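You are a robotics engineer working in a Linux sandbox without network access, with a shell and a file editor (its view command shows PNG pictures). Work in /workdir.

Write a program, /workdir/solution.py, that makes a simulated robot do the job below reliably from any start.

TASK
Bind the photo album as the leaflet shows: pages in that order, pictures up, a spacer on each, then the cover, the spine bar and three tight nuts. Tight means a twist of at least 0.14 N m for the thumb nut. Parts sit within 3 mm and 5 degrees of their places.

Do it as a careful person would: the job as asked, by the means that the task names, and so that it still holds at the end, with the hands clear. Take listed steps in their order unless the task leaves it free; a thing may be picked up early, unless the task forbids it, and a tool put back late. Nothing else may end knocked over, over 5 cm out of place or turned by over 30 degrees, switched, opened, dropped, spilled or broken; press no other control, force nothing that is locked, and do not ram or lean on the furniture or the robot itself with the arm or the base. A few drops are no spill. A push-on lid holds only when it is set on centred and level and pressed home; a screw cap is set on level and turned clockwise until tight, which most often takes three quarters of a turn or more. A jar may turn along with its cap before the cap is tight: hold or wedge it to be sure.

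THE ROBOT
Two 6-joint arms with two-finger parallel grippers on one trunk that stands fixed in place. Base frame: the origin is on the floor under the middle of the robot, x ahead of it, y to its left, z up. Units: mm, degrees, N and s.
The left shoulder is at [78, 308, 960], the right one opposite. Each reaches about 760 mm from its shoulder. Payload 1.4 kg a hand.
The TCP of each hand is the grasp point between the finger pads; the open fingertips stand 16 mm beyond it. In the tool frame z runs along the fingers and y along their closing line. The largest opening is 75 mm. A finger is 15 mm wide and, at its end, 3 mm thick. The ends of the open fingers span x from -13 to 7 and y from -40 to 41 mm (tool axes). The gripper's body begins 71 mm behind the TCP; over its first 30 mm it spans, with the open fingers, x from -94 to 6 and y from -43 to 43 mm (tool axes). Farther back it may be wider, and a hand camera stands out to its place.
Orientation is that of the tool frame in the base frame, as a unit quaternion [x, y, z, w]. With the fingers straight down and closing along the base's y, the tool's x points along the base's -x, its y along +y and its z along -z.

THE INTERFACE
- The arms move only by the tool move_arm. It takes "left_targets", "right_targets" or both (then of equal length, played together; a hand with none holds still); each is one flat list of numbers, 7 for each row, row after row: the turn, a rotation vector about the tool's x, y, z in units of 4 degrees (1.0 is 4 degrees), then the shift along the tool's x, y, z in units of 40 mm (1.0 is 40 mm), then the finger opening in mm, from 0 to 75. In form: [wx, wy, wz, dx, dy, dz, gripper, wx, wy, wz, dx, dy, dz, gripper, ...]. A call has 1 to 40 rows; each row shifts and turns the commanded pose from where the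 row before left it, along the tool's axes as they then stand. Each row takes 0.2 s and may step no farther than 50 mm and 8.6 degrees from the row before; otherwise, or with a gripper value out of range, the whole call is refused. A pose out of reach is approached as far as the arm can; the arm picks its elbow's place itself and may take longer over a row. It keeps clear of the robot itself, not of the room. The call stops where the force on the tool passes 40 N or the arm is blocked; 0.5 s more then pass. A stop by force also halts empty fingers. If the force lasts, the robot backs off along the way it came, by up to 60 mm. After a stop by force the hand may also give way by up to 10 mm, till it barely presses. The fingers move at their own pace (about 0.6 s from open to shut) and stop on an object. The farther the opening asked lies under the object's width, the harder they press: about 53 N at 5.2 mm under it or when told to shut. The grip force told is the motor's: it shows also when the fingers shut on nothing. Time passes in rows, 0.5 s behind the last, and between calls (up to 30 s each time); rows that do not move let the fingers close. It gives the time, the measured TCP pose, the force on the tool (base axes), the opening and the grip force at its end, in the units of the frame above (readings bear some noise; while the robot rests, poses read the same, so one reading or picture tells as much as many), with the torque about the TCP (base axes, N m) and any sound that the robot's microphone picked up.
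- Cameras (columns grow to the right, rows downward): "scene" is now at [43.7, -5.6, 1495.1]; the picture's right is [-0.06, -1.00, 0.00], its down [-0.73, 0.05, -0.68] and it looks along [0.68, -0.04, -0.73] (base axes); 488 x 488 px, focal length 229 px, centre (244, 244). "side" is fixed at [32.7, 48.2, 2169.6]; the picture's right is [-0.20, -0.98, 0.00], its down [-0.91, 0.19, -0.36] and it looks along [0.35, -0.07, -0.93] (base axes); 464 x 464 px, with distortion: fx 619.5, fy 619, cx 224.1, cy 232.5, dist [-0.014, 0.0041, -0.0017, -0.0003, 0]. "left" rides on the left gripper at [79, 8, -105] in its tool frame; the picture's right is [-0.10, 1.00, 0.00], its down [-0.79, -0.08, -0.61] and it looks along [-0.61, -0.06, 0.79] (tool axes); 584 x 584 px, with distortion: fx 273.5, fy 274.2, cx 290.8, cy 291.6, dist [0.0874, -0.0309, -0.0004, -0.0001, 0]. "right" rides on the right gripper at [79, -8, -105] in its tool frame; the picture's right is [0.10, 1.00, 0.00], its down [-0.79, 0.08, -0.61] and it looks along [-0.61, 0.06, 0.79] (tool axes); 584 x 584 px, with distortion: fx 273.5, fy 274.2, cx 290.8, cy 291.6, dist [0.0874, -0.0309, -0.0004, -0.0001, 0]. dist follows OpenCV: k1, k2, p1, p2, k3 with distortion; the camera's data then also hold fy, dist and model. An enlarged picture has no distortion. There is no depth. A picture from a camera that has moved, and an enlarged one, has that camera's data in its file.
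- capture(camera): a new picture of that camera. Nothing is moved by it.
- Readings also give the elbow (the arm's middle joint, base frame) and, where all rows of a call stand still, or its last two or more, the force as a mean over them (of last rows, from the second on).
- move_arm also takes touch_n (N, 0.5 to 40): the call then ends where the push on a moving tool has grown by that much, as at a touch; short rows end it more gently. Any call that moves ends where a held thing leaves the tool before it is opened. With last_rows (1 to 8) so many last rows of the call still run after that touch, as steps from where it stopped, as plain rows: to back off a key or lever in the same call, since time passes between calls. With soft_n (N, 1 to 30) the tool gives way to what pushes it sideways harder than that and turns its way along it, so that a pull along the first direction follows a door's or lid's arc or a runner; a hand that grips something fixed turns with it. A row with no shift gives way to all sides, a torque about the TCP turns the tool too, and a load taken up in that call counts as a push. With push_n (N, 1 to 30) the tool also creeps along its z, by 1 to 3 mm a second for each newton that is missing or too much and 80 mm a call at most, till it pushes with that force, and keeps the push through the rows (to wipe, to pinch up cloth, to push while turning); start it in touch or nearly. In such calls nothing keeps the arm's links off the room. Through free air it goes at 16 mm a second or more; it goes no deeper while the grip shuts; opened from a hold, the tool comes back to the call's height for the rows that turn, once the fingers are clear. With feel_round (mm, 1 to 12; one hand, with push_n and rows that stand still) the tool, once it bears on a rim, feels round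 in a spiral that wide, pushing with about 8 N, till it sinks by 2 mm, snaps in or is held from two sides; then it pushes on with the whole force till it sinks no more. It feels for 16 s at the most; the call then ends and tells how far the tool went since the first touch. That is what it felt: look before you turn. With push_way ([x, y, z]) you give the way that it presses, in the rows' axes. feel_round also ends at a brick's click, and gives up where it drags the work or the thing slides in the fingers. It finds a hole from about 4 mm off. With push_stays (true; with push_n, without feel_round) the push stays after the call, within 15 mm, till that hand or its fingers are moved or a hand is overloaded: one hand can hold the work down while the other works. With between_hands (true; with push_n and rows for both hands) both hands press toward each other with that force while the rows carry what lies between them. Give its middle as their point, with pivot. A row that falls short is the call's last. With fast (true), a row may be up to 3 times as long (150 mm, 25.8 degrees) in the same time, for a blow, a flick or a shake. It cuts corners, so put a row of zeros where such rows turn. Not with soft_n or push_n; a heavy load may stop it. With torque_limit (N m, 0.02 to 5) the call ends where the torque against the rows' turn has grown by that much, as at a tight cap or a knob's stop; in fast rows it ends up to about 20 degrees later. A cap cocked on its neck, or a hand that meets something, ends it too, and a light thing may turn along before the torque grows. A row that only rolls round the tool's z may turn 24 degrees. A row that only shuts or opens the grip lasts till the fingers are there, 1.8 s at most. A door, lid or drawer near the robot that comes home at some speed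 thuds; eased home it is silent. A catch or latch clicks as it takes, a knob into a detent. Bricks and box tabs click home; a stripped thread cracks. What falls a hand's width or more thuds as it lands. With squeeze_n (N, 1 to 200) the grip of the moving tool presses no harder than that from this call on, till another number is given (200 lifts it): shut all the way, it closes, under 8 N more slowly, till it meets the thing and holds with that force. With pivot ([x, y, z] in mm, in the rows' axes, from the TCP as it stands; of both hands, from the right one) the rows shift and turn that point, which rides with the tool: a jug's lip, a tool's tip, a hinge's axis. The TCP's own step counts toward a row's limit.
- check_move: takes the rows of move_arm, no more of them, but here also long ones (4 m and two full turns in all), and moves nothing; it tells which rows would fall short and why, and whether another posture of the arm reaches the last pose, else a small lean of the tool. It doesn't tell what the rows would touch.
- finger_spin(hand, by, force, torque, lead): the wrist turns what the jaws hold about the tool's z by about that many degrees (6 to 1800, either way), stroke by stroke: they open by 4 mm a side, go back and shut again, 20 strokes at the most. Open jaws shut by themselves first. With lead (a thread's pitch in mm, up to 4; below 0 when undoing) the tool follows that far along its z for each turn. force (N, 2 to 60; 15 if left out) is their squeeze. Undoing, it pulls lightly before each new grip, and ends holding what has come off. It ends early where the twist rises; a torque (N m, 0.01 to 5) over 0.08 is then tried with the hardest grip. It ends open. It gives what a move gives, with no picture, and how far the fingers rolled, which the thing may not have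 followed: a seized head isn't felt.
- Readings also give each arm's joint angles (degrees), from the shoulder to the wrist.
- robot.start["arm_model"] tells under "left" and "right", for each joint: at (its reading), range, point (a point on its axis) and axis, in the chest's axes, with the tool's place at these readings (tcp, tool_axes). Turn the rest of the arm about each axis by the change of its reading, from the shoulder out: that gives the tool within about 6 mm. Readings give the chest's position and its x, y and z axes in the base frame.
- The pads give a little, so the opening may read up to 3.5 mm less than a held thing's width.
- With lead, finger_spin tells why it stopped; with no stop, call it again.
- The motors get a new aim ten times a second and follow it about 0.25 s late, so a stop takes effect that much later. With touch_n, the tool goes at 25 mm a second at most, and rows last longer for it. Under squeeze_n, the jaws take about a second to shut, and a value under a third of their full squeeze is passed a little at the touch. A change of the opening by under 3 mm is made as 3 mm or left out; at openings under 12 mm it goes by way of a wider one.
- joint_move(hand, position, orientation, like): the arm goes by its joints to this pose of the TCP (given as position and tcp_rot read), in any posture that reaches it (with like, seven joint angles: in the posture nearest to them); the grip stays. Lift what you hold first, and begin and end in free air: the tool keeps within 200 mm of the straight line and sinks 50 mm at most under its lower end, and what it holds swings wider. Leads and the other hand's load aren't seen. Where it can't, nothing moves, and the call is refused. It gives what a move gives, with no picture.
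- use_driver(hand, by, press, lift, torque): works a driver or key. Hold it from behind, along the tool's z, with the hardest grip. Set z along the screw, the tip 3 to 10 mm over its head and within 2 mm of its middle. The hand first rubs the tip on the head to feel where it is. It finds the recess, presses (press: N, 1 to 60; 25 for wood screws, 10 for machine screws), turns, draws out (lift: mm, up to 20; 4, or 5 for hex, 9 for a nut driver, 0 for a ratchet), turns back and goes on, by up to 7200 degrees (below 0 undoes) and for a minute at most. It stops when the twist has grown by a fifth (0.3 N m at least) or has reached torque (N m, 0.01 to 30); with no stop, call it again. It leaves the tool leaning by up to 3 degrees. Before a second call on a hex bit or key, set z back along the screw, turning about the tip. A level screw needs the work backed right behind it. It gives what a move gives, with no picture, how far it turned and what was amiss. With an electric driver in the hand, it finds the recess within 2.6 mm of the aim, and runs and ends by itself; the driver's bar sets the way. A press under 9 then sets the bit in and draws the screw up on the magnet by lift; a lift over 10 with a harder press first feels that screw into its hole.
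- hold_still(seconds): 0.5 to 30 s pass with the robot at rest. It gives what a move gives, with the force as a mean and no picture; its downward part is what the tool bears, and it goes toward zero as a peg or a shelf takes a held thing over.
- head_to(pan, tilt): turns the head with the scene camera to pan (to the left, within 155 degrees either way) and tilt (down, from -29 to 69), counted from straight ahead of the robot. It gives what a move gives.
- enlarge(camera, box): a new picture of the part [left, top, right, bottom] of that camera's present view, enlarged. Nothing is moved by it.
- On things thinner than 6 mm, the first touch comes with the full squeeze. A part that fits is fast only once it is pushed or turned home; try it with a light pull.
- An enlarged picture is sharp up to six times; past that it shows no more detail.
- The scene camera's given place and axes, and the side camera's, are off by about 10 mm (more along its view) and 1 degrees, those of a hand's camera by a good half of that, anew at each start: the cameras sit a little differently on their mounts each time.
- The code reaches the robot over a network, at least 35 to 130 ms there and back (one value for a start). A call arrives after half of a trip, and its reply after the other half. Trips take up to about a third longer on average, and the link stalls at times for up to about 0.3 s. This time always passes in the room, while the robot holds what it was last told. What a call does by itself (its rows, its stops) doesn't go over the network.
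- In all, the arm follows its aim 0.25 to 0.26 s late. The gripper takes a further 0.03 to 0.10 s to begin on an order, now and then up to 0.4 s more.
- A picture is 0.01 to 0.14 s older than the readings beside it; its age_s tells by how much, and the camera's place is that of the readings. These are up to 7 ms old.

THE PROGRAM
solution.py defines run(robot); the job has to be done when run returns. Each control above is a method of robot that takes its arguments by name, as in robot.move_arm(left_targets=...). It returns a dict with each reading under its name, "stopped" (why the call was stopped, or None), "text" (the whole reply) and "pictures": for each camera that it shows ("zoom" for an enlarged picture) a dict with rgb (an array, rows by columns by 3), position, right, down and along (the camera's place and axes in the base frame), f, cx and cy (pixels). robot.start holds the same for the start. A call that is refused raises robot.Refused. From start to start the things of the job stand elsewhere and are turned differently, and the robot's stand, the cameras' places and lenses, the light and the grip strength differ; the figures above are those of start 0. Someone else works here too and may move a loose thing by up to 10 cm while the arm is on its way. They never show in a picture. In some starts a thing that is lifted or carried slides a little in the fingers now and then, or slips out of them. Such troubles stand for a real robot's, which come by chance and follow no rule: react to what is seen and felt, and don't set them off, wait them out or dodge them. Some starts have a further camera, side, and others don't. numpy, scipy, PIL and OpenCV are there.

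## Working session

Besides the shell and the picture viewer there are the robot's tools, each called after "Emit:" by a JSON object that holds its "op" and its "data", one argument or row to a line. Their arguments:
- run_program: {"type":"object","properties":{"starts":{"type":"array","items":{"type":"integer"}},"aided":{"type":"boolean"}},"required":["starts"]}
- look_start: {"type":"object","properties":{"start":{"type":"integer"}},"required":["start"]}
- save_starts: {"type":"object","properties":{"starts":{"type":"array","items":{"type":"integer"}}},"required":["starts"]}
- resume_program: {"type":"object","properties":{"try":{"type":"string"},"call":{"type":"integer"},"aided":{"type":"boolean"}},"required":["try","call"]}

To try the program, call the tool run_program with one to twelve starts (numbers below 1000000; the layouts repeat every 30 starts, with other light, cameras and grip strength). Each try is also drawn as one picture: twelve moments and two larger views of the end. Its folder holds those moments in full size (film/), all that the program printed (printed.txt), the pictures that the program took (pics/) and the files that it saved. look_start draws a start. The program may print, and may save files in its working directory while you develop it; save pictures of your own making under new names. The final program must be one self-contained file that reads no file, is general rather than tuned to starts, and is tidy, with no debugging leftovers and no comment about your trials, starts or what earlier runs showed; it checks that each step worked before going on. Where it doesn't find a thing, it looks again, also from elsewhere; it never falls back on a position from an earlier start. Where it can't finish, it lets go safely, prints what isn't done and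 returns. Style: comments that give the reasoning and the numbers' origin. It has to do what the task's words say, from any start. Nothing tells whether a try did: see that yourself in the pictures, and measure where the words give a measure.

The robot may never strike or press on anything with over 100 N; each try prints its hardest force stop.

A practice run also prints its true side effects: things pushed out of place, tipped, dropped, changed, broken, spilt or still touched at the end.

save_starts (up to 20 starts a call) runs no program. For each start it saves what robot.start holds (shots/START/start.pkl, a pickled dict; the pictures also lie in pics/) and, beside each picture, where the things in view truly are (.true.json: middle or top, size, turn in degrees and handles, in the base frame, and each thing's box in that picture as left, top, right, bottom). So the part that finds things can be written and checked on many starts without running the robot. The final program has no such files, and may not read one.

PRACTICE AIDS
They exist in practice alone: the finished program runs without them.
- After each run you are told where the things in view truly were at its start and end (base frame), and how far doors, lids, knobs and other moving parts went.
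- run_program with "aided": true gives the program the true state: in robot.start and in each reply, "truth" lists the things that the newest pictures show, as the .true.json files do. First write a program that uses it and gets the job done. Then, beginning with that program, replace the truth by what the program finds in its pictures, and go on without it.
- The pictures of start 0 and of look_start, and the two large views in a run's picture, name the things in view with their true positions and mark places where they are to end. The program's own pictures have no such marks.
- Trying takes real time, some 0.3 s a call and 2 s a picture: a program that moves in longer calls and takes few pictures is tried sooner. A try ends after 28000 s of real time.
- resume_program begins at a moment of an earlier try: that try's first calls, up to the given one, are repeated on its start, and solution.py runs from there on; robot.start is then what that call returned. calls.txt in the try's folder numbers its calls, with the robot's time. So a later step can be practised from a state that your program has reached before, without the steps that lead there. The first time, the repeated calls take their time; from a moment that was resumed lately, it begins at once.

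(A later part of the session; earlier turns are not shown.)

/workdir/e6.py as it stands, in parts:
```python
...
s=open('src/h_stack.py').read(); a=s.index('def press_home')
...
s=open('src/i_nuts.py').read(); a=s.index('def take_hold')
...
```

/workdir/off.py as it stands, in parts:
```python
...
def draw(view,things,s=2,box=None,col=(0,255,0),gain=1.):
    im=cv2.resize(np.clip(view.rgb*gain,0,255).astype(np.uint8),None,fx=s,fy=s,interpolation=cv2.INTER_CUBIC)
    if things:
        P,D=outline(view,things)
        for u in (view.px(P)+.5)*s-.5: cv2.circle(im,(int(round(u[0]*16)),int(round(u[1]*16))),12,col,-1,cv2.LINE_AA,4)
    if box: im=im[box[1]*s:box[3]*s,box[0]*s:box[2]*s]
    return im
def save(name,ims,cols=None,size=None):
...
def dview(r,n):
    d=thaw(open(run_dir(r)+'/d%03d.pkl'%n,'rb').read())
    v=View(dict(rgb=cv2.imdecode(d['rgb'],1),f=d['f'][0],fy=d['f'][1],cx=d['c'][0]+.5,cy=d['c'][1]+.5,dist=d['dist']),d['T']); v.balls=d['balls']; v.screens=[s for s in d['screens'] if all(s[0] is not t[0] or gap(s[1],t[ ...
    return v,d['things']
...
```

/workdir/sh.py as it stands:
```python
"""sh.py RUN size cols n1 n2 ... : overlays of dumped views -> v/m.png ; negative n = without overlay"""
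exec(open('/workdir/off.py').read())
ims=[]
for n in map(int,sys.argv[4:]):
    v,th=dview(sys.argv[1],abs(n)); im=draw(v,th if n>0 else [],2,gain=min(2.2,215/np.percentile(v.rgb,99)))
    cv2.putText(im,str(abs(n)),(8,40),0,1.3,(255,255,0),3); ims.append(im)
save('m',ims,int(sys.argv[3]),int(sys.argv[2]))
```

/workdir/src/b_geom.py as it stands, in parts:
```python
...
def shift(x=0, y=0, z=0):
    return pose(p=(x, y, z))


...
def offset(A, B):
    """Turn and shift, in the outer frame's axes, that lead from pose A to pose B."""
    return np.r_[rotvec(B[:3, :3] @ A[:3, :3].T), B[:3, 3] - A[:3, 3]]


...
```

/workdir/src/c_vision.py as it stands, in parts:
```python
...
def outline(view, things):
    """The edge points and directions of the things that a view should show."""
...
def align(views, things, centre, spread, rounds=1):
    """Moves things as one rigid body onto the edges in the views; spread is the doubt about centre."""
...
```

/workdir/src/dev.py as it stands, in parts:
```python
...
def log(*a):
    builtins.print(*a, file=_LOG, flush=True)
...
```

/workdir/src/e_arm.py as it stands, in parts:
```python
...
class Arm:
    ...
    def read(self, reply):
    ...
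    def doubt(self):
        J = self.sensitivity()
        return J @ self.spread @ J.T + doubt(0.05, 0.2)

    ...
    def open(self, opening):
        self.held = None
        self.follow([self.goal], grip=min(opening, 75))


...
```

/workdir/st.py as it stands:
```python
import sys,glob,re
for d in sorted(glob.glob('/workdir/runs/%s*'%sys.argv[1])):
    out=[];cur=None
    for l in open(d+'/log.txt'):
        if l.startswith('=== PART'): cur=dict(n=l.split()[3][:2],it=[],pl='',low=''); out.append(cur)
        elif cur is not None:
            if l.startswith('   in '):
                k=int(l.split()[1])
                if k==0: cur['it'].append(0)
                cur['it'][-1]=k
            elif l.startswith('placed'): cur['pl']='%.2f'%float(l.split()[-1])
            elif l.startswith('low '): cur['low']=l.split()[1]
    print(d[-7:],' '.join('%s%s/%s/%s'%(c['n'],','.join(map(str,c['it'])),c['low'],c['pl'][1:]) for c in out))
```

```bash
cd /workdir; python st.py 042; ./lg 042_start101 | sed -n '/=== PART 7/,/TROUBLE/p' | cut -c1-190 | head -90
```

```text
=== PART 7 spacer clock 541.1 call 398
way spacer [  0. -24.  11.] [ -3.82 -41.98   1.47] [ 0. -7. -0.] 6.9
  locate spacer [0.71] [ 0.35 -0.27 -0.17 -0.65  0.27 -0.49] [0.2  0.1  0.05 0.27 0.23 0.21] #147
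  locate spacer [0.77] [-0.    0.09  0.01 -0.34  0.05  0.19] [0.39 0.15 0.07 0.41 0.06 0.28] #148
at grasp [-0.08 -0.13  0.06  0.63  0.9  -0.04] [-0.9 -0.7 -0.8]
shut 21.3 15.7 [-0.15 -0.7   0.24  3.6   1.36  1.95] [ 1.8 -0.3 -0.1]
lifted 21.3 [-0.9  0.1 -2.5]
  fix left 0.58 [-0.02  0.02  0.01  0.3  -0.34 -0.3 ] [0.18 0.15 0.12 0.22 0.77 0.7 ] #149
  locate spacer [0.35 0.61] [-0.16 -0.31 -0.86  2.6   0.03  3.07] [0.18 0.88 0.12 0.22 0.56 0.21] #150 #151
high holes [ 4.73  0.32 84.99  4.07  0.33 85.15  3.41  0.33 85.32] F [-5.3  1.5 -0.9] q [ 16.  56.  50.  49.  53. -67.] open 21.3
  fix left 0.58 [ 0.01  0.   -0.   -0.07  0.3  -0.26] [0.16 0.14 0.12 0.17 0.33 0.49] #152
  locate spacer [0.37 0.5 ] [ 0.13  0.01  0.18 -0.12 -0.49 -0.51] [0.13 0.37 0.13 0.13 0.49 0.21] #153 #154
hover holes [ 0.08 -0.54 60.05  0.11 -0.54 59.79  0.13 -0.54 59.52] F [ 2.4 -1.2 -1.2] q [ 16.  56.  56.  43.  53. -66.] open 21.3
   in 0 [ 0.01  0.07 -0.11 -1.5  -0.97  0.01] [52.44 52.43 52.42] [0.6 0.7 0.4]
   in 1 [-0.1  -0.34 -0.11  0.64 -0.8   0.1 ] [48.9  48.99 49.09] [-9.6  1.8 -0.1]
   in 2 [-0.18 -0.7  -0.09  2.14 -1.11  0.18] [50.84 51.02 51.2 ] [10.5 -1.9 -0.3]
   in 3 [-0.4  -1.21  0.09  1.66 -0.63  0.41] [50.   50.41 50.81] [12.4 -3.3  0. ]
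   in 4 [-0.57 -1.1  -0.04  1.21  0.11  0.57] [49.38 49.95 50.52] [ 3.8 -1.3  0.9]
   in 5 [-0.62 -1.2   0.04 -0.29  0.52  0.63] [49.29 49.92 50.55] [ 4.4 -1.3  1.1]
   in 6 [-0.41 -0.47 -0.04 -2.89  1.18  0.42] [48.5  48.91 49.33] [-7.4  1.2  0.4]
   in 7 [-0.24  0.04 -0.03 -2.43  1.12  0.25] [48.24 48.48 48.73] [-13.8   2.6   1.2]
   in 8 [-0.35  0.16  0.18 -1.07 -0.15  0.35] [48.34 48.7  49.05] [-13.9   4.    0. ]
   in 9 [-0.33  0.15  0.1   0.67 -0.67  0.34] [48.8  49.14 49.47] [-6.2  0.5  0.7]
   in 10 [-0.4  -0.33 -0.21  0.72 -0.83  0.41] [49.26 49.67 50.07] [ 6.6 -1.8  1.5]
   in 11 [-0.47 -0.45 -0.14  0.65 -0.84  0.48] [48.93 49.4  49.88] [-0.1  0.8  1. ]
   in 12 [-0.63 -0.77  0.07  1.16 -0.21  0.64] [48.93 49.57 50.21] [ 3.6 -1.5  1. ]
   in 13 [-0.54 -0.82  0.04  0.6   0.21  0.54] [49.27 49.81 50.36] [ 5.4 -1.2  0.1]
   in 14 [-0.53 -0.77  0.04  0.51  0.21  0.54] [49.05 49.58 50.12] [ 0.1 -0.5  0.3]
   in 15 [-0.52 -0.86  0.04  0.62  0.28  0.53] [49.06 49.59 50.12] [ 4.1 -1.9  0.9]
  fix left 0.59 [ 0.01 -0.11 -0.01  0.3   0.77  0.07] [0.16 0.14 0.12 0.17 0.35 0.48] #155
  locate spacer [0.48 0.5 ] [ 0.56 -0.05  0.87 -0.24 -1.05 -0.47] [0.12 0.73 0.12 0.17 0.47 0.16] #156 #157
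seen holes [-2.24  0.08 49.04 -1.33  0.08 48.89 -0.43  0.09 48.73] F [-3.3  1.2 -0.4] q [ 16.  56.  60.  39.  53. -66.] open 21.3
  fix left 0.6 [ 0.    0.01 -0.   -0.02  0.15 -0.18] [0.16 0.14 0.12 0.17 0.35 0.49] #158
  locate spacer [0.43 0.49] [ 0.12  0.01  0.13 -0.17  0.71  0.3 ] [0.11 0.37 0.11 0.12 0.44 0.16] #159 #160
hover holes [-1.06  2.06 56.05 -0.87  2.06 55.84 -0.68  2.06 55.63] F [-1.8  0.5  1.2] q [ 16.  57.  55.  44.  52. -67.] open 21.3
   in 0 [-0.09 -0.09  0.    1.36 -0.87  0.09] [55.77 55.86 55.95] [ 0.8 -0.6  0.5]
   in 1 [-0.26 -0.13 -0.13  0.19 -1.13  0.26] [48.64 48.9  49.16] [ 7.4 -0.8  3.4]
   in 2 [-0.36 -0.46 -0.08  0.29 -0.54  0.36] [48.45 48.81 49.17] [-7.1  0.5  1.9]
   in 3 [-0.38 -0.44 -0.01  0.31 -0.56  0.38] [48.81 49.19 49.57] [ 3.2 -0.8  2.2]
   in 4 [-0.41 -0.46 -0.15  0.21 -0.37  0.42] [48.47 48.89 49.3 ] [-7.1  1.8  1. ]
   in 5 [-0.43 -0.49 -0.14  0.34 -0.34  0.43] [48.59 49.02 49.45] [ 1.7 -1.3  1.5]
   in 6 [-0.58 -0.8   0.04  0.69 -0.16  0.59] [48.89 49.47 50.06] [ 1.3  0.  -0.4]
   in 7 [-0.6  -1.07 -0.12  0.36 -0.07  0.61] [48.38 48.98 49.59] [-11.    0.3  -0.9]
   in 8 [-0.61 -1.12 -0.11  0.35 -0.07  0.62] [48.5  49.12 49.74] [-7.3  0.4  0.5]
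   in 9 [-0.59 -1.1  -0.1   0.37  0.    0.6 ] [48.27 48.86 49.46] [-10.8   2.5   0.3]
   in 10 [-0.64 -1.09 -0.05  0.37 -0.11  0.65] [48.84 49.49 50.14] [ 2.6 -1.2  0.2]
   in 11 [-0.66 -1.27  0.04  0.51  0.    0.67] [49.39 50.06 50.73] [11.8 -1.8 -0.4]
   in 12 [-0.71 -1.27  0.02 -0.34  0.1   0.72] [48.74 49.45 50.17] [ 4.4 -0.7  1.9]
   in 13 [-0.5  -0.69 -0.05 -2.64  0.77  0.51] [48.18 48.69 49.2 ] [-5.2  1.6  0. ]
   in 14 [-0.29 -0.25 -0.01 -0.35  0.38  0.3 ] [48.07 48.36 48.66] [-12.5   2.1   0.1]
   in 15 [-0.37 -0.36 -0.09 -0.21  0.11  0.38] [48.76 49.14 49.52] [ 5.8 -1.6  2.2]
  fix left 0.65 [ 0.01 -0.06 -0.02  0.07  0.42 -0.04] [0.16 0.14 0.12 0.16 0.34 0.47] #161
  locate spacer [0.49 0.54] [ 0.47  0.05  0.27  0.32 -0.82 -0.2 ] [0.12 0.73 0.12 0.18 0.46 0.16] #162 #163
seen holes [-0.16 -0.73 48.89  0.11 -0.73 48.73  0.38 -0.73 48.57] F [-4.7  1.2  0.6] q [ 16.  57.  57.  41.  52. -67.] open 21.3
  fix left 0.51 [-0.    0.01  0.    0.03  0.05 -0.07] [0.16 0.14 0.13 0.18 0.34 0.51] #164
  locate spacer [0.44 0.48] [-0.08 -0.   -0.03  0.08 -0.48 -0.13] [0.12 0.37 0.12 0.13 0.45 0.16] #165 #166
hover holes [ 1.45 -0.8  62.68  1.38 -0.8  62.91  1.32 -0.8  63.14] F [0.6 0.8 0.5] q [ 15.  56.  55.  44.  51. -68.] open 21.3
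   in 0 [ 0.12  0.09 -0.05 -0.01  0.23  0.12] [53.51 53.39 53.27] [ 8.7 -1.8  0.5]
   in 1 [-0.2  -0.12  0.3  -0.13  0.21  0.2 ] [47.54 47.74 47.94] [-6.8  0.7  2.6]
   in 2 [-0.25 -0.08  0.01 -0.74 -0.07  0.25] [47.42 47.67 47.92] [-13.1   1.7   1.5]
   in 3 [-0.2   0.1   0.02 -0.06 -0.29  0.2 ] [47.76 47.96 48.16] [-7.8  1.6  0.9]
   in 4 [-0.22 -0.02 -0.06  0.16 -0.4   0.23] [47.9  48.13 48.36] [-2.9 -0.4  1.6]
   in 5 [-0.34 -0.37  0.    0.22 -0.38  0.34] [48.73 49.07 49.42] [11.5 -1.5  1.3]
   in 6 [-0.38 -0.34 -0.09  0.09 -0.56  0.38] [47.68 48.06 48.44] [-12.1   2.5  -0.3]
   in 7 [-0.38 -0.34 -0.02  0.47  0.21  0.38] [47.85 48.24 48.62] [-3.6 -0.1  0.5]
   in 8 [-0.42 -0.34  0.06  0.67  0.12  0.43] [47.67 48.09 48.52] [-2.9  0.9  1.9]
   in 9 [-0.46 -0.47  0.05  0.8   0.06  0.47] [47.78 48.24 48.71] [ 2.6 -1.1  2. ]
   in 10 [-0.51 -0.65  0.06  0.71  0.09  0.52] [48.04 48.55 49.07] [ 3.8 -0.7  2.6]
   in 11 [-0.53 -0.76  0.01  0.49 -0.25  0.54] [47.88 48.42 48.96] [-10.9   0.8   1.7]
   in 12 [-0.5  -0.93 -0.37  0.07 -0.31  0.5 ] [48.02 48.52 49.03] [-4.1  0.6 -0.3]
   in 13 [-0.48 -0.64 -0.04  0.09 -0.15  0.48] [48.06 48.54 49.03] [ 0.9 -0.2  1.1]
   in 14 [-0.55 -0.53 -0.03 -0.16 -0.36  0.56] [47.59 48.15 48.71] [-5.3  1.1  0.9]
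   in 15 [-0.56 -0.65 -0.06  0.11 -0.21  0.57] [47.73 48.3  48.87] [ 4.1 -0.6  2.2]
  fix left 0.64 [ 0.01 -0.1  -0.    0.18  0.41  0.24] [0.16 0.13 0.11 0.16 0.35 0.46] #167
  locate spacer [0.48 0.52] [ 0.58  0.05  0.28 -0.12 -0.37  0.04] [0.12 0.73 0.12 0.18 0.47 0.15] #168 #169
seen holes [ 0.02 -0.1  48.43  0.28 -0.1  48.53  0.55 -0.09 48.62] F [5.3 0.1 2.4] q [ 15.  56.  60.  39.  51. -68.] open 21.1
TROUBLE Traceback (most recent call last):Traceback (most recent call last):
  File "/workdir/st.py", line 11, in <module>
    elif l.startswith('placed'): cur['pl']='%.2f'%float(l.split()[-1])
                                                  ~~~~~^^^^^^^^^^^^^^^
ValueError: could not convert string to float: '-1.33]'
```

```bash
cd /workdir && cat > st.py <<'EOF'
import sys,glob,re
for d in sorted(glob.glob('/workdir/runs/%s*'%sys.argv[1])):
    out=[];cur=None
    for l in open(d+'/log.txt'):
        if l.startswith('=== PART'): cur=dict(n=l.split()[3][:2],it=[],sl='',low=''); out.append(cur)
        elif cur is not None:
            if l.startswith('   in '):
                k=int(l.split()[1])
                if k==0: cur['it'].append(0)
                cur['it'][-1]=k
            elif l.startswith('way '):
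                v=[float(x) for x in re.findall(r'\[(.*?)\]',l)[-1].split()]; cur['sl']='%d.%d'%(round(abs(v[0])),round(abs(v[1])))
            elif l.startswith('low '): cur['low']=l.split()[1]
    print(d.split('start')[1],' '.join('%s(%s)%s'%(c['n'],c['sl'],','.join(map(str,c['it']))) for c in out))
EOF
python st.py 042; python st.py 034;  ./lg 042_start103 | sed -n '/=== PART 7/,/TROUBLE/p' | cut -c1-150 | head -36
```

```text
101 pa(2.0)4 sp(0.7)1 pa(2.0)3 sp(0.7)6 pa(2.0)2 sp(0.7)3 pa(2.0)2 sp(0.7)15,15,15,15,15,15,15,15,15,15,15,15
103 pa(2.0)2 sp(0.7)1 pa(2.0)9 sp(0.7)4 pa(2.0)2 sp(0.7)15,4 pa(2.0)2 sp(0.7)15,15,15,15,15,15,15,15,15,15,15,15
105 pa(2.0)2 sp(0.8)2 pa(2.0)3 sp(0.8)5 pa(2.0)2 sp(0.7)2 pa(2.0)2 sp(0.7)2 pa(2.0)2 sp(0.7)2 pa(2.0)2 sp(0.7)3 co(2.0)2 sp(0.2)1
106 pa(2.0)2 sp(0.0)5 pa(2.0)2 sp(0.0)2 pa(2.0)3 sp(0.0)2 pa(2.0)2 sp(0.0)1 pa(2.0)2 sp(0.0)3 pa(2.0)2 sp(0.0)1 co(2.0)2 sp(0.0)1
107 pa(2.0)2 sp(0.8)1 pa(2.0)3 sp(0.8)2 pa(2.0)3 sp(0.7)7 pa(2.0)3 sp(0.7)1 pa(2.0)2 sp(0.7)2 pa(2.0)2 sp(0.7)2 co(2.0)3 sp(0.2)2
111 pa(2.0)2 sp(0.0)2 pa(2.0)3 sp(0.0)1 pa(2.0)2 sp(0.0)2 pa(2.0)3 sp(0.0)1 pa(2.0)2 sp(0.0)6 pa(2.0)2 sp(0.0)1 co(2.0)2 sp(0.0)4
113 pa(2.0)2 sp(0.0)2 pa(2.0)3 sp(0.0)2 pa(2.0)2 sp(0.0)1 pa(2.0)2 sp(0.0)2 pa(2.0)2 sp(0.0)1 pa(2.0)2 sp(0.0)2 co(2.0)2 sp(0.0)1
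118 pa(2.0)2 sp(0.7)1 pa(2.0)2 sp(0.7)1 pa(2.0)2 sp(0.7)5 pa(2.0)3 sp(0.7)6 pa(2.0)2 sp(0.7)2 pa(2.0)2 sp(0.7)2 co(2.0)3 sp(0.1)1
90 pa(2.0)2 sp(0.8)14 pa(2.0)3 sp(0.10)2 pa(2.0)2 sp(0.8)2 pa(2.0)3 sp(0.8)1 pa(2.0)2 sp(0.8)1 pa(2.0)2 sp(0.8)2 co(2.0)3 sp(0.3)2
91 pa(2.0)2 sp(0.0)1 pa(2.0)4 sp(0.0)1 pa(2.0)6 sp(0.0)2 pa(2.0)5 sp(0.0)2 pa(2.0)3 sp(0.0)2 pa(2.0)2 sp(0.0)1 co(2.0)2 sp(0.0)2
93 pa(3.4)2 sp(0.0)1 pa(3.4)3 sp(0.0)15,2 pa(3.4)5 sp(0.0)2 pa(3.4)3 sp(0.0)1 pa(3.4)3 sp(0.0)2 pa(2.4)2 sp(0.0)3 co(2.4)3 sp(0.0)3
98 pa(2.0)3 sp(0.0)1 pa(2.0)6 sp(0.0)1 pa(2.0)2 sp(0.0)2 pa(2.0)2 sp(0.0)2 pa(2.0)2 sp(0.0)2 pa(2.0)2 sp(0.0)2 co(2.0)2 sp(0.0)1
60 pa(2.0)2 sp(0.8)2 pa(2.0)2 sp(0.10)2 pa(2.0)3 sp(0.8)2 pa(2.0)2 sp(0.8)2 pa(2.0)2 sp(0.8)2 pa(2.0)2 sp(0.8)15,2 co(2.0)3 sp(0.3)1
63 
64 pa(3.4)3 sp(0.0)1 pa(3.4)6 sp(0.0)1 pa(3.4)3 sp(0.0)1 pa(3.4)2 sp(0.0)1 pa(2.4)2 sp(0.0)1 pa(2.4)2 sp(0.0)2 co(2.4)2,15,4 sp(0.0)2
68 pa(2.0)3,2 sp(0.0)3 pa(2.0)3 sp(0.0)1 pa(2.0)6 sp(0.0)2 pa(2.0)5 sp(0.0)7 pa(2.0)3 sp(0.0)3 pa(2.0)3 sp(0.0)1 co(2.0)2 sp(0.0)2
69 pa(2.0)4 sp(0.0)5 pa(2.0)2 sp(0.0)2 pa(2.0)5 sp(0.0)2 pa(2.0)2 sp(0.0)2 pa(2.0)3 sp(0.0)2 pa(2.0)3 sp(0.0)3 co(2.0)2,15,15 sp(0.0)15,15,15,15,15,15,15,15,15,15,15,15
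71 pa(2.0)5 sp(0.7)4 pa(2.0)3 sp(0.7)2 pa(2.0)2 sp(0.7)7 pa(2.0)2 sp(0.7)10 pa(2.0)2 sp(0.7)3 pa(2.0)2 sp(0.7)15,15,15,2 co(2.0)2 sp(0.2)2
75 pa(2.0)3 sp(0.8)1 pa(2.0)3 sp(0.8)
76 pa(2.0)2 sp(0.0)1 pa(2.0)2 sp(0.0)2 pa(2.0)2 sp(0.0)2 pa(2.0)3 sp(0.0)1 pa(2.0)2 sp(0.0)2 pa(2.0)2 sp(0.0)1 co(2.0)2 sp(0.0)3
77 pa(2.0)2 sp(0.8)3 pa(2.0)2 sp(0.8)7 pa(2.0)2 sp(0.7)1 pa(2.0)5 sp(0.7)4 pa(2.0)3 sp(0.7)4 pa(2.0)2 sp(0.7)1 co(2.0)2 sp(0.2)2
80 pa(2.0)2 sp(0.10)2 pa(2.0)2 sp(0.10)8 pa(2.0)3 sp(0.10)2 pa(2.0)2 sp(0.10)4 pa(2.0)2 sp(0.10)1 pa(2.0)2 sp(0.10)2 co(2.0)2 sp(0.4)3
83 pa(2.0)2 sp(0.0)7 pa(2.0)2 sp(0.0)1 pa(2.0)2 sp(0.0)2 pa(2.0)2 sp(0.0)2 pa(2.0)4 sp(0.0)1 pa(2.0)3 sp(0.0)2 co(2.0)15 sp(0.0)2
88 pa(2.0)2 sp(0.7)4 pa(2.0)4 sp(0.7)1 pa(2.0)6 sp(0.7)3 pa(2.0)2 sp(0.7)1 pa(2.0)2 sp(0.7)1 pa(2.0)2 sp(0.7)2 co(2.0)3 sp(0.1)3
=== PART 7 spacer clock 530.9 call 420
way spacer [  0. -24.  11.] [ -3.82 -41.98   1.47] [ 0. -7. -0.] 6.9
  locate spacer [0.65] [-0.39 -0.31  0.    1.91  0.37 -1.57] [0.23 0.1  0.05 0.19 0.26 0.22] #153
  locate spacer [0.77] [-0.02  0.16 -0.02 -0.48  0.07  0.41] [0.38 0.15 0.07 0.34 0.07 0.28] #154
at grasp [-0.23 -0.16 -0.34  0.05  0.72  0.23] [ 1.  -0.1 -1. ]
shut 21.2 11.8 [-0.35 -0.13 -0.35 -1.4   0.3   0.27] [0.8 0.6 0.3]
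lifted 21.2 [ 1.2 -1.1 -2.4]
  fix left 0.58 [-0.01  0.04 -0.08 -0.3  -0.28  0.03] [0.17 0.14 0.1  0.2  0.39 0.59] #155
  locate spacer [0.44 0.49] [ 0.04 -0.19  0.12  1.37  1.16  0.85] [0.13 0.78 0.11 0.18 0.47 0.18] #156 #157
high holes [ 0.01  2.54 81.05  0.34  2.54 80.92  0.66  2.54 80.79] F [-4.   0.3 -0.4] q [ 10.  55.  52.  54.  51. -77.] open 21.2
  fix left 0.57 [-0.   -0.06 -0.01  0.34  0.22 -0.13] [0.15 0.13 0.08 0.15 0.33 0.48] #158
  locate spacer [0.47 0.54] [ 0.15 -0.05  0.09 -0.11  0.81  0.36] [0.11 0.37 0.1  0.11 0.4  0.16] #159 #160
hover holes [-0.22  0.72 58.35 -0.19  0.72 58.28 -0.17  0.72 58.2 ] F [ 1.5 -0.4  1.9] q [ 10.  56.  56.  49.  51. -77.] open 21.2
   in 0 [ 0.02 -0.2   0.06  0.36 -0.49  0.03] [53.92 53.89 53.87] [-0.1  0.9  2. ]
   in 1 [-0.04 -0.23 -0.02  0.04 -0.64  0.04] [48.17 48.21 48.26] [-0.4  1.1  3.5]
   in 2 [-0.06 -0.25 -0.02  0.21 -0.31  0.06] [48.08 48.14 48.2 ] [-5.8  0.6  2. ]
   in 3 [-0.05 -0.26  0.01  0.31 -0.26  0.05] [48.45 48.49 48.54] [-3.9  0.1  2. ]
   in 4 [-0.11 -0.39 -0.11  0.38 -0.04  0.11] [48.85 48.96 49.08] [ 5.6 -0.6  2.1]
   in 5 [-0.05 -0.32 -0.04  0.39  0.16  0.05] [49.01 49.05 49.1 ] [7.4 0.  0.7]
   in 6 [-0.02 -0.27 -0.01  0.28  0.24  0.02] [48.65 48.67 48.69] [-0.2  0.   0.7]
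   in 7 [-0.09 -0.38 -0.05  0.45  0.03  0.09] [48.97 49.06 49.16] [10.6 -1.2  1.8]
   in 8 [-0.14 -0.61  0.05  0.34  0.11  0.14] [48.84 48.99 49.13] [ 4.8 -0.1  2.2]
   in 9 [-0.18 -0.55  0.01  0.1  -0.03  0.18] [48.61 48.8  48.98] [-1.6  0.2  0.6]
   in 10 [-0.19 -0.77 -0.04  0.11  0.01  0.19] [48.7  48.89 49.09] [ 4.5 -0.8  1.5]
   in 11 [-0.2  -0.76  0.    0.22 -0.09  0.2 ] [48.81 49.01 49.21] [-1.   0.7  0.1]
   in 12 [-0.17 -0.83 -0.11  0.13 -0.07  0.18] [48.87 49.05 49.22] [-0.3  0.   0.7]
   in 13 [-0.2  -1.   -0.05 -0.03  0.01  0.2 ] [48.75 48.95 49.15] [ 5.8 -0.1  1.5]
   in 14 [-0.25 -0.63  0.21 -0.13 -0.33  0.25] [48.29 48.55 48.8 ] [ 0.5 -0.1  2.5]
   in 15 [-0.25 -0.72  0.17 -0.06 -0.07  0.25] [48.82 49.07 49.32] [ 6.2 -1.2  1.3]
  fix left 0.59 [-0.02 -0.1   0.07  0.2   0.35 -0.03] [0.15 0.13 0.08 0.14 0.34 0.46] #161
  locate spacer [0.49 0.53] [ 0.66 -0.12 -0.18  0.28 -0.54 -0.02] [0.12 0.68 0.11 0.14 0.43 0.17] #162 #163
seen holes [ 0.36 -0.2  48.84  0.19 -0.2  48.42  0.03 -0.2  48.  ] F [-3.3  0.4  1.1] q [ 10.  56.  59.  46.  50. -77.] open 21.2
  fix left 0.6 [-0.01 -0.11  0.03  0.1   0.44 -0.13] [0.16 0.13 0.08 0.14 0.35 0.48] #164
  locate spacer [0.49 0.53] [ 0.13 -0.01  0.26 -0.37  0.79  0.32] [0.12 0.37 0.1  0.1  0.42 0.16] #165 #166
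hover holes [-0.54  1.57 54.71 -0.21  1.57 54.75  0.12  1.57 54.79] F [ 1.7 -0.1  0.7] q [ 10.  57.  56.  49.  50. -77.] open 21.2
   in 0 [-0.04  0.12  0.33 -0.21  1.57  0.04] [54.71 54.75 54.79] [ 1.7 -0.1  0.7]
```

```bash
cd /workdir && rm -f v/m.png && python sh.py 042_start101 760 2 -168 -169 168 169
```

```text
(no output)
```

View /workdir/v/m.png

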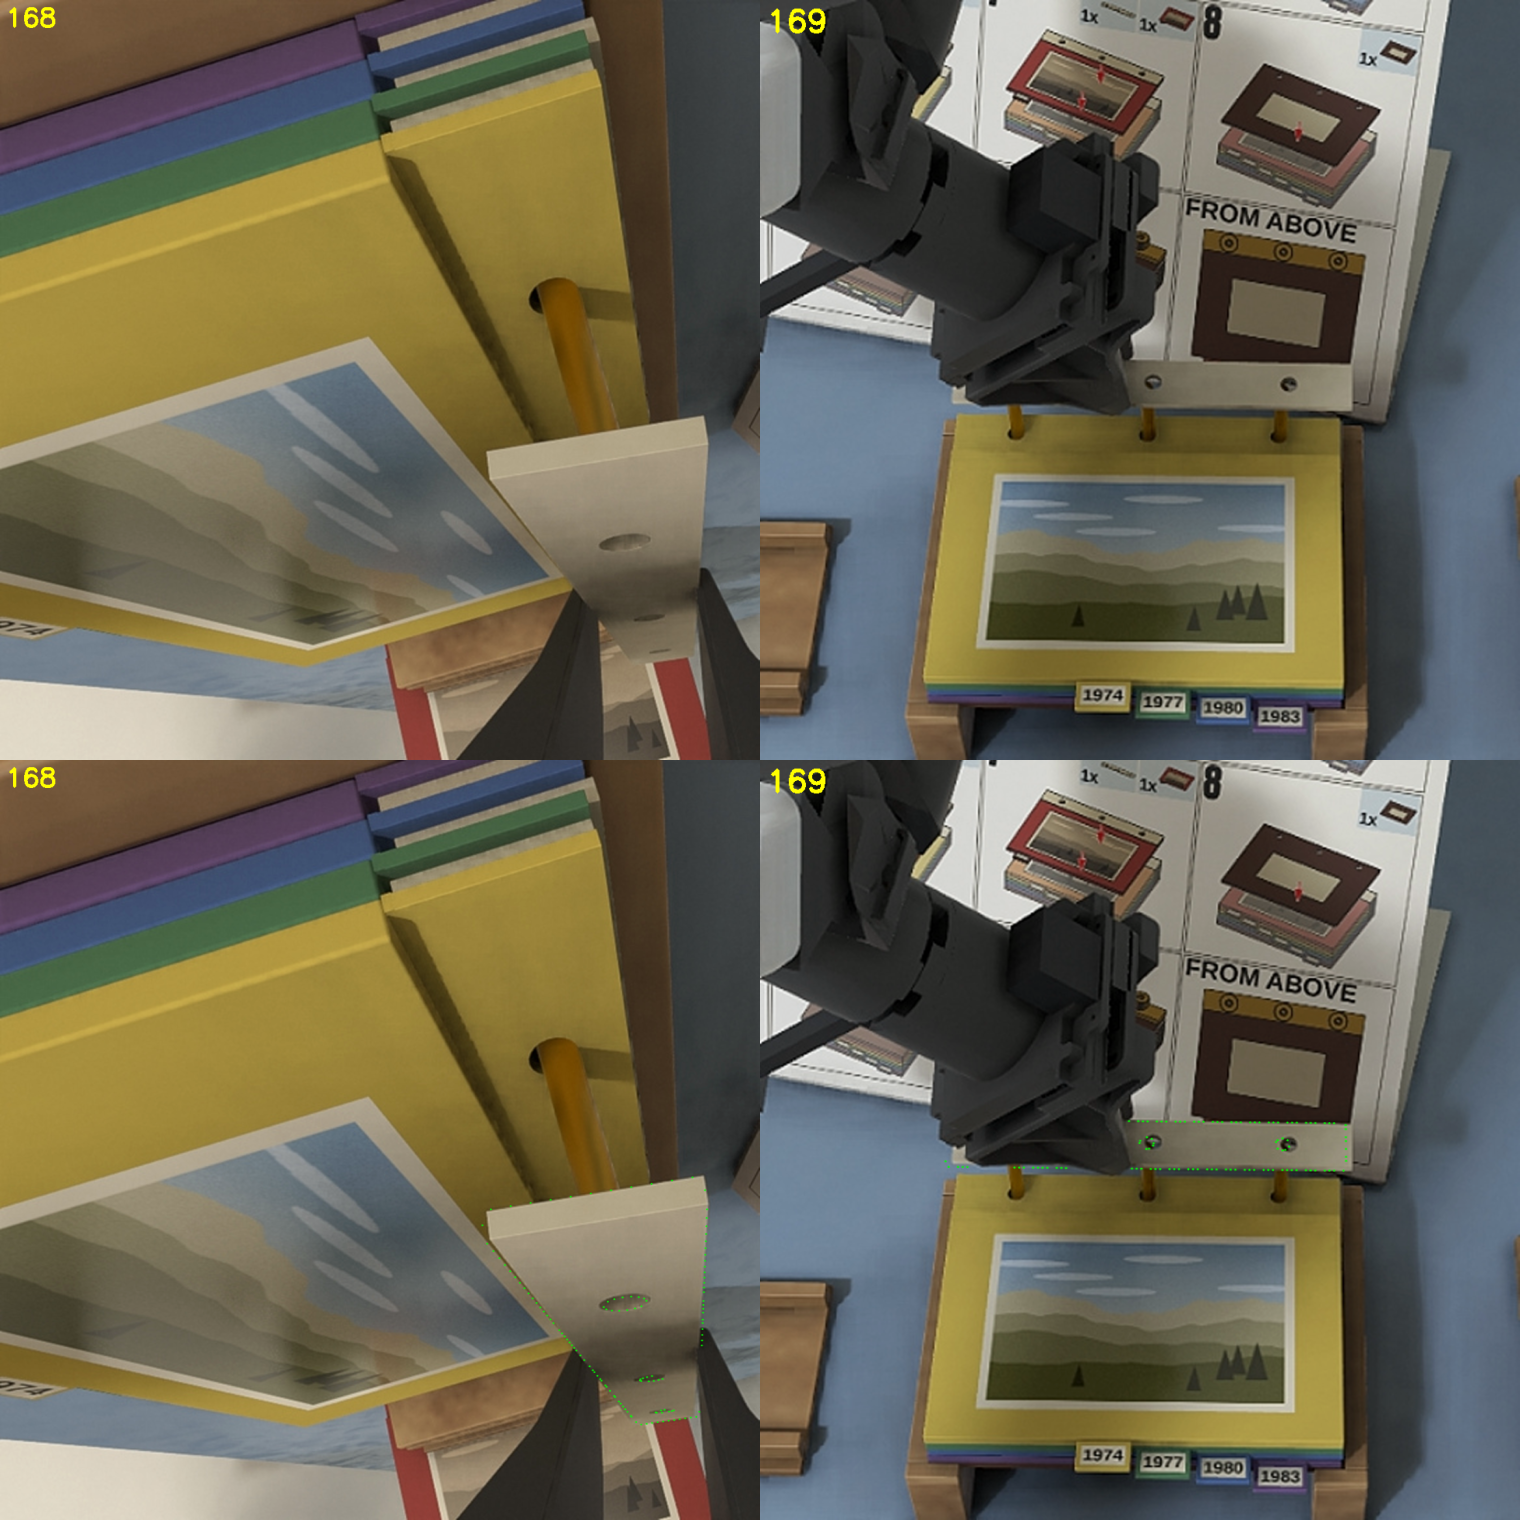

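```bash
cd /workdir && cat src/c_vision.py; sed -n '/^def doubt/,/^def /p' src/b_geom.py
```

```text
# ---------------------------------------------------------------- pictures

class View:
    """One picture with its lens and the pose T that its camera is believed to have."""

    def __init__(self, picture, T):
        self.rgb = picture['rgb']
        self.f = np.array([picture['f'], picture.get('fy', picture['f'])], float)
        # The given centre counts from the picture's corner, arrays count from the first pixel's middle.
        self.c = np.array([picture['cx'], picture['cy']], float) - 0.5
        self.dist = np.asarray(picture.get('dist', np.zeros(5)), float)
        self.size = self.rgb.shape[0]
        self.T = T
        self.screens, self.balls = [], np.zeros((0, 4))      # the things and arms that may be in the way
        # On a logarithmic scale an edge is as strong in the shade as in the light.
        self.log = np.log(cv2.GaussianBlur(self.rgb.astype(np.float32), (0, 0), 0.7) + 12)

    @property
    def eye(self):
        return self.T[:3, 3]

    def bend(self, u):
        a, b = u[..., 0], u[..., 1]
        k1, k2, p1, p2, _ = self.dist
        r2 = np.minimum(a * a + b * b, 2.5)
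        k = 1 + k1 * r2 + k2 * r2 * r2
        return np.stack([a * k + 2 * p1 * a * b + p2 * (r2 + 2 * a * a),
                         b * k + p1 * (r2 + 2 * b * b) + 2 * p2 * a * b], -1)

    def px(self, X):
        x = apply(inv(self.T), X)
        return self.bend(x[..., :2] / np.maximum(x[..., 2:], 1e-3)) * self.f + self.c

    def shows(self, pixel, margin=0):
        return ((pixel >= margin) & (pixel <= self.size - 1 - margin)).all(-1)


def sample(image, pixel):
    """Bilinear values of an image at an array of pixel positions."""
    flat = np.clip(pixel, -9, 9999).astype(np.float32).reshape(-1, 2)
    rows = np.resize(flat, (-(-len(flat) // 1024), 1024, 2))
    values = cv2.remap(image, rows, None, cv2.INTER_LINEAR, borderMode=cv2.BORDER_REPLICATE)
    return values.reshape(-1, *image.shape[2:])[:len(flat)].reshape(*pixel.shape[:-1], *image.shape[2:])


class Shape:
    """A thing as the edges that a camera can see of it, and as boxes that hide what is behind."""

    def __init__(self):
        self.boxes, self.rods, self.rows = [], [], np.zeros((0, 12))

    def line(self, a, b, n1, n2=(0, 0, 0), step=2.0):
        """An edge between faces with the normals n1 and n2, or a line drawn on the face n1."""
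        a, b = np.asarray(a, float), np.asarray(b, float)
        n = max(int(np.linalg.norm(b - a) / step), 1)
        points = a + np.outer((np.arange(n) + 0.5) / n, b - a)
        rest = np.r_[unit(b - a), n1, n2]
        self.rows = np.vstack([self.rows, np.c_[points, np.tile(rest, (n, 1))]])
        return self

    def ring(self, x, y, z, radius, n=16, lower=False):
        """A circle on a level face, or the lower rim of a cylinder, of which only the near half shows."""
        a = np.arange(n) * 2 * np.pi / n
        out = np.c_[np.cos(a), np.sin(a), np.zeros(n)]
        face = out if lower else np.tile([0, 0, 1.0], (n, 1))
        self.rows = np.vstack([self.rows, np.c_[(x, y, z) + radius * out, np.cross([0, 0, 1], out), face, 0 * out]])
        return self

    def box(self, *spans, edges=True):
        spans = np.array(spans, float)
        self.boxes.append(spans)
        for k, i, j in itertools.product(range(3 * edges), (0, 1), (0, 1)):
            a, b = (k + 1) % 3, (k + 2) % 3
            ends = np.zeros((2, 3))
            ends[:, k], ends[:, a], ends[:, b] = spans[k], spans[a, i], spans[b, j]
            self.line(*ends, np.eye(3)[a] * (2 * i - 1), np.eye(3)[b] * (2 * j - 1))
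        return self

    def rod(self, x, y, low, high, radius):
        self.rods.append((x, y, low, high, radius))
        return self

    @functools.cache
    def skin(self):
        """Points along the edges of the boxes, at most 20 mm apart."""
        points = []
        for spans in self.boxes:
            grid = np.array(list(itertools.product(*(np.linspace(a, b, int((b - a) / 20) + 2) for a, b in spans))))
            points.append(grid[(grid[..., None] == spans).any(2).sum(1) > 1])
        return np.vstack(points)

    def edges(self, T, eye):
        """Points and directions of the edges that face an eye, with the thing at pose T."""
        eye = apply(inv(T), eye)
        P, D, N1, N2 = np.split(self.rows, 4, axis=1)
        sight = unit(eye - P)
        # An edge between two visible faces of one colour is too faint to be of use.
        facing = ((sight * N1).sum(1) > 0.02) != ((sight * N2).sum(1) > 0.02)
        P, D = [P[facing]], [D[facing]]
        for x, y, low, high, radius in self.rods:
            side = radius * unit([eye[1] - y, x - eye[0], 0])
            axis = np.array([[x, y, z] for z in np.arange(low + 0.75, high, 1.5)])
            P += [axis + side, axis - side]
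            D += [np.tile([0, 0, 1.0], (2 * len(axis), 1))]
        return apply(T, np.vstack(P)), np.vstack(D) @ T[:3, :3].T


def hidden(points, eye, things, balls):
    """Which points lie behind a box of one of the things (shape, pose) or a ball (x, y, z, radius)."""
    behind = np.zeros(len(points), bool)
    for shape, T in things:
        P = apply(inv(T), points)
        D = apply(inv(T), eye) - P + 1e-9
        for spans in shape.boxes:
            # The boxes are shrunk a little, so that they don't hide their own edges.
            t0, t1 = (spans[:, 0] + 0.3 - P) / D, (spans[:, 1] - 0.3 - P) / D
            near, far = np.minimum(t0, t1).max(1), np.maximum(t0, t1).min(1)
            behind |= (near < far) & (far > 0) & (near < 1)
    centres = balls[:, :3] - eye
    depth = unit(points - eye) @ centres.T
    pierced = (centres ** 2).sum(1) - depth ** 2 < balls[:, 3] ** 2
    between = (depth > 30) & (depth < np.linalg.norm(points - eye, axis=1)[:, None])
    return behind | (pierced & between).any(1)


def outline(view, things):
    """The edge points and directions of the things that a view should show."""
    P, D = map(np.vstack, zip(*(shape.edges(T, view.eye) for shape, T in things)))
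    keep = view.shows(view.px(P), 4) & ((P - view.eye) @ view.T[:3, 2] > 20)
    P, D = P[keep], D[keep]
    # One point to a cell of 4 pixels, or far and crowded edges would outvote the near ones.
    keep = np.unique(view.px(P) // 4 @ (1, 1000), return_index=True)[1]
    P, D = P[keep], D[keep]
    keep = ~hidden(P, view.eye, [*things, *view.screens], view.balls)
    return P[keep], D[keep]


def probe(view, P, D, centre, spread):
    """Looks for edges along the normals of the predicted ones, as far as the pose is uncertain.

    Gives, for each point, how it moves along its normal with the six numbers of a motion about
    `centre`, and the offsets and weights of the edges found. The unit is the error to be expected
    of one edge point: 0.6 pixels for the picture and 0.15 mm for the model."""
    u = view.px(P)
    along = unit(view.px(P + 0.1 * D) - u + 1e-9)
    normal = along[:, ::-1] * (1, -1)
    J = np.stack([((view.px(apply(motion(0.05 * e, centre), P)) - u) * normal).sum(1) / 0.05 for e in np.eye(6)], 1)
    reach = int(np.clip(2.5 * np.percentile(np.linalg.norm(J @ spread, axis=1), 75) + 3, 4, 70))
    step = 0.5 if reach <= 10 else 1.0
    at = np.arange(-reach - 1, reach + 1.01, step)
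    grid = u[:, None] + at[:, None] * normal[:, None]
    profile = sum(sample(view.log, grid + k * along[:, None]) for k in (-1.5, 0, 1.5)) / 3
    slope = np.linalg.norm(np.gradient(profile, step, axis=1), axis=2) * view.shows(grid, 1)
    a, b, c = slope[:, :-2], slope[:, 1:-1], slope[:, 2:]
    peak = np.where((b > a) & (b >= c) & (a > 0) & (c > 0), b, 0)
    where = at[1:-1] + step * 0.5 * (a - c) / np.minimum(a - 2 * b + c, -1e-9)
    best = np.argsort(-peak, axis=1)[:, :8]
    # Grain gives slopes of about 0.02 a pixel, a clear edge 0.1 and more.
    peak = np.maximum(np.take_along_axis(peak, best, 1) - 0.025, 0)
    where = np.take_along_axis(where, best, 1) * (peak > 0)
    error = np.hypot(0.6, 0.15 * view.f[0] / np.linalg.norm(P - view.eye, axis=1))[:, None]
    return J / error, where / error, peak / (peak + 0.05)


def settle(J, where, weight, x, pull, widths):
    """Draws the motion x to the edges near it, with a kernel that narrows; pull(x) is the prior."""
    for width in widths:
        near = weight * np.exp(-0.5 * ((where - (J @ x)[:, None]) / width) ** 2)
        share = near * weight
        share /= share.sum(1, keepdims=True) + 1e-9
        trust = near.max(1)
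        # Neighbouring points err together: about eight of them count as one measurement.
        H = (J.T * trust) @ J / (8 * width ** 2)
        x = np.linalg.solve(H + pull[0], (J.T * trust) @ (share * where).sum(1) / (8 * width ** 2) + pull[0] @ pull[1])
    return x, trust, H


class Fit(NamedTuple):
    move: np.ndarray      # the rigid motion that brings the things onto their edges
    quality: float        # the share of the predicted edge points that were found, 0 to 1
    qualities: list       # the same for each view
    spread: np.ndarray    # the covariance of the motion's six numbers


def doubt(degrees, mm, frame=np.eye(4)):
    """The covariance of a pose that is right within about so many degrees and millimetres, in a frame's axes."""
    root = np.kron(np.eye(2), frame[:3, :3]) * np.r_[np.broadcast_to(degrees, 3), np.broadcast_to(mm, 3)]
    return root @ root.T


def align(views, things, centre, spread, rounds=1):
    """Moves things as one rigid body onto the edges in the views; spread is the doubt about centre."""
    prior, root = np.linalg.inv(spread), np.linalg.cholesky(spread)
    random = np.random.default_rng(0)
    move, centre = np.eye(4), np.asarray(centre, float)
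    for scale in [0.6 ** k for k in range(rounds)] + [0.15, 0]:
        moved, middle = [(shape, move @ T) for shape, T in things], apply(move, centre)
        outlines = [outline(view, moved) for view in views]
        if sum(len(P) for P, _ in outlines) < 12:
            return Fit(move, 0.0, [0.0] * len(views), spread)
        probes = [probe(view, P, D, middle, scale * root) for view, (P, D) in zip(views, outlines) if len(P)]
        J, where, weight = map(np.vstack, zip(*probes))
        pull = prior, offset(move @ shift(*centre), shift(*centre))
        width = max(scale * np.median(np.linalg.norm(J @ root, axis=1)) / 4, 1.5)
        starts = [np.zeros(6)]
        if scale > 0.15:
            # Repeated edges make false minima: try many motions and follow up the best of them.
            trials = random.normal(size=(4000, 6)) @ root.T * scale
            some = random.permutation(len(J))[:300]
            grid = np.arange(-40, 41) * width / 2
            table = (weight[some, :, None] * np.exp(-0.5 * ((where[some, :, None] - grid) / width) ** 2)).max(1)
            cell = np.clip(np.rint(trials @ J[some].T * 2 / width).astype(int) + 40, 0, 80)
            starts += list(trials[np.argsort(-table[np.arange(len(some)), cell].sum(1))[:20]])
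        widths = np.r_[np.geomspace(width, 1.0, 10), 1.0, 1.0]
        x, trust, H = max((settle(J, where, weight, x, pull, widths) for x in starts),
                          key=lambda r: r[1].sum() - 2 * (r[0] - pull[1]) @ prior @ (r[0] - pull[1]))
        move = motion(x, middle) @ move
    parts = np.split(trust, np.cumsum([len(P) for P, _ in outlines])[:-1])
    return Fit(move, trust.mean(), [p.sum() / max(len(p), 12) for p in parts], np.linalg.inv(H + prior))


def carry(views, move):
    """Corrects the pose of a camera's views; the arms, which are seen from it, go along."""
    for view in views:
        view.T = move @ view.T
        view.balls = np.c_[apply(move, view.balls[:, :3]), view.balls[:, 3]]


def level(z, low, high, pitch):
    """A grid of points on the level z; rows run along x and columns along y."""
    x, y = (np.arange(a, b, pitch) for a, b in zip(low, high))
    return np.stack([*np.meshgrid(x, y, indexing='ij'), np.full((len(x), len(y)), z)], -1)


def redraw(views, X):
    """The views as one map of a grid of points, and which of these they show."""
    image, inside = np.zeros(X.shape, np.float32), np.zeros(X.shape[:2], bool)
    for view in views:
        u = view.px(X)
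        shown = view.shows(u) & ((X - view.eye) @ view.T[:3, 2] > 20)
        image[shown] = sample(view.log, u)[shown]
        inside |= shown
    return image, inside


def search(views, shape, z, low, high, headings, pitch=2.0):
    """Where a flat pattern of lines along x and y best fits the level z: (score, pose), best first."""
    image, inside = redraw(views, level(z, low, high, pitch))
    image = cv2.GaussianBlur(image, (0, 0), 1.0)
    inside = cv2.erode(inside.astype(np.uint8), np.ones((7, 7), np.uint8))
    slopes = np.stack(np.gradient(image, axis=(0, 1)), -1) * inside[..., None, None]
    half = int(np.linalg.norm(shape.rows[:, :2], axis=1).max() / pitch) + 1
    scores = np.zeros((len(headings), *inside.shape), np.float32)
    for score, angle in zip(scores, headings):
        R = rot((0, 0, angle))[:2, :2].astype(np.float32)
        strength = np.linalg.norm(slopes @ R, axis=2)
        for k in (0, 1):
            edge = np.maximum(strength[..., k] - strength[..., 1 - k], 0)
            cells = np.rint(shape.rows[abs(shape.rows[:, 3 + k]) < 0.1, :2] @ R.T / pitch).astype(int) + half
            kernel = np.zeros((2 * half + 1,) * 2, np.float32)
            np.add.at(kernel, tuple(cells.T), 1 / len(shape.rows))
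            score += cv2.filter2D(edge / (edge + 0.06), -1, kernel, borderType=cv2.BORDER_CONSTANT)
    best = scores.max(0)
    peaks = np.argwhere((best == ndimage.maximum_filter(best, 5)) & (best > 0.6 * best.max()))
    found = [(best[i, j], shift(low[0] + i * pitch, low[1] + j * pitch, z) @ turn(z=headings[scores[:, i, j].argmax()]))
             for i, j in peaks]
    return sorted(found, key=lambda item: -item[0])
```

```bash
cd /workdir && cat > st3.py <<'EOF'
import sys,glob,re,collections,numpy as np
np.set_printoptions(precision=1,suppress=True,linewidth=220)
num=lambda s:[float(x) for x in re.findall(r'-?\d+\.?\d*(?:e-?\d+)?',s)]
for d in sorted(glob.glob('/workdir/runs/%s*'%sys.argv[1])):
    X=collections.defaultdict(list)
    for l in open(d+'/log.txt'):
        if l.startswith('=== PART'): name=l.split()[3]
        elif l.startswith('seen holes'):
            h=np.array(num(re.findall(r'\[(.*?)\]',l)[0])).reshape(3,3)
            if h[:,2].max()<47.3: X['s' if name in('spacer','spine') else 'p'].append(h[:,:2].mean(0))
    for k in 's':
        if X[k]: print(d.split('start')[1],k,'x',np.array(X[k])[:,0],'y',np.array(X[k])[:,1], 'pages y',np.array(X['p'])[:,1])
EOF
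python st3.py 042
cat > t6.py <<'EOF'
exec(open('/workdir/off.py').read())
r='042_start101'
own,th=dview(r,168); sc,_=dview(r,169)
shape,T=th[0]
for name,views in (('own',[own]),('scene',[sc]),('both',[own,sc])):
  for dy in (0,-1,-2,-3):
    T0=shift(y=dy)@T
    f=align(views,[(shape,T0)],T0[:3,3],doubt(0.5,0.7),1)
    print(name,dy,np.array(f.qualities),offset(T,f.move@T0),[len(outline(v,th)[0]) for v in views])
a=draw(own,th,4,gain=1.3); b=draw(sc,th,4,gain=1.1)
s=own.size
save('m',[a[int(.5*4*s):int(.92*4*s),int(.58*4*s):],b[int(.4*4*sc.size):int(.62*4*sc.size),int(.42*4*sc.size):int(.84*4*sc.size)]],2,850)
EOF
rm -f v/m.png; python t6.py
```

```text
101 s x [0.2 0.7 0.2] y [0.4 1.7 2. ] pages y [ 0.2 -0.3 -0.1  0. ]
103 s x [ 0.4  0.5 -0. ] y [ 2.   0.4 -0.3] pages y [-0.3 -0.6  0.3  0.6]
105 s x [ 0.   0.1 -0.5 -0.5  0.  -0.2 -0.8] y [ 0.9 -0.   1.1 -0.1 -0.  -0.1 -0.2] pages y [-0.5 -0.   0.2 -0.7  0.1  0.4  0.1]
106 s x [-0.6  1.1 -0.6 -0.1 -0.3 -0.3 -0.4] y [ 0.2  1.2  0.1 -0.3 -0.2  0.7  0.1] pages y [ 0.  -0.7 -0.3  0.1  0.1  0.2 -0.2]
107 s x [-0.3 -0.1  0.2  0.2 -0.3  0.5 -0.9] y [-0.1 -0.2  1.   0.6  0.5 -0.  -0.4] pages y [-1.4 -0.8 -0.2 -0.1  0.8 -0.2  0.4]
111 s x [-0.7 -0.6 -0.3 -0.2 -0.6 -0.5 -0.6] y [ 0.8  0.8  0.9 -0.7  0.5 -0.2 -0. ] pages y [ 0.1  0.1 -0.2  0.1  0.1 -0.3 -0.3]
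113 s x [-0.6  0.3 -0.9 -0.4 -0.2 -0.8 -0.2] y [-0.2  0.3  0.6 -0.2 -0.8  0.8 -0.1] pages y [ 0.1  0.3 -0.1  0.4  0.1 -0.4  1.3]
118 s x [-0.1  0.1 -0.5  0.3  0.4  0.3  0.1] y [ 0.4  1.3  0.8 -0.9  0.9  0.7 -0.3] pages y [ 0.6  0.1  0.5  0.1 -0.1  0.1 -0.1]
90 s x [-0.4 -0.   0.7 -0.3  0.2 -0.4 -0.6] y [-1.2  0.2  0.2 -0.3  0.2  0.8  0.8] pages y [-0.7  0.  -0.2 -0.8  0.5  0.8 -0.1]
91 s x [ 1.1  0.6  0.4  0.2  0.7 -0.1 -0.3] y [ 0.  -0.6 -0.6 -0.2 -0.5 -0.5  0.2] pages y [-0.3  0.1 -0.5 -0.4  0.4  0.1  0.8]
93 s x [-0.3 -1.  -0.7  0.  -0.   0.7 -0.7] y [ 0.6 -0.2  0.7  0.5  0.9 -0.9  0. ] pages y [-0.3 -0.5 -0.3 -0.5  0.6 -0.2  0.9]
98 s x [-1.   0.3  0.3 -0.8  0.2 -0.1  0.5] y [ 0.2  0.  -0.1 -0.3 -1.  -0.8 -0.1] pages y [-0.2 -0.4 -0.5 -0.8 -0.1 -0.   0.4]
own 0 [0.58] [ 0.05  0.03 -0.39 -0.47 -0.25 -0.22] [126]
own -1 [0.59] [-0.01  0.08 -0.49 -0.55 -0.84 -0.37] [126]
own -2 [0.61] [-0.07  0.12 -0.55 -0.6  -1.35 -0.48] [126]
own -3 [0.55] [-0.14  0.14 -0.51 -0.56 -1.87 -0.59] [126]
scene 0 [0.61] [ 0.18 -0.05 -0.23  0.25 -0.11  0.22] [107]
scene -1 [0.64] [ 0.21 -0.05 -0.26  0.27 -1.24  0.24] [107]
scene -2 [0.7] [ 0.18 -0.05 -0.23  0.24 -2.44  0.23] [107]
scene -3 [0.71] [ 0.17 -0.07 -0.21  0.22 -2.81  0.21] [107]
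both 0 [0.49 0.52] [ 0.01  0.01  0.01  0.    0.01 -0.  ] [126, 107]
both -1 [0.46 0.54] [-0.06  0.05  0.02  0.03 -0.49 -0.12] [126, 107]
both -2 [0.44 0.54] [-0.2   0.05  0.08  0.19 -1.6  -0.44] [126, 107]
both -3 [0.34 0.65] [ 0.07 -0.05  0.08  0.06 -2.77 -0.08] [126, 107]
```

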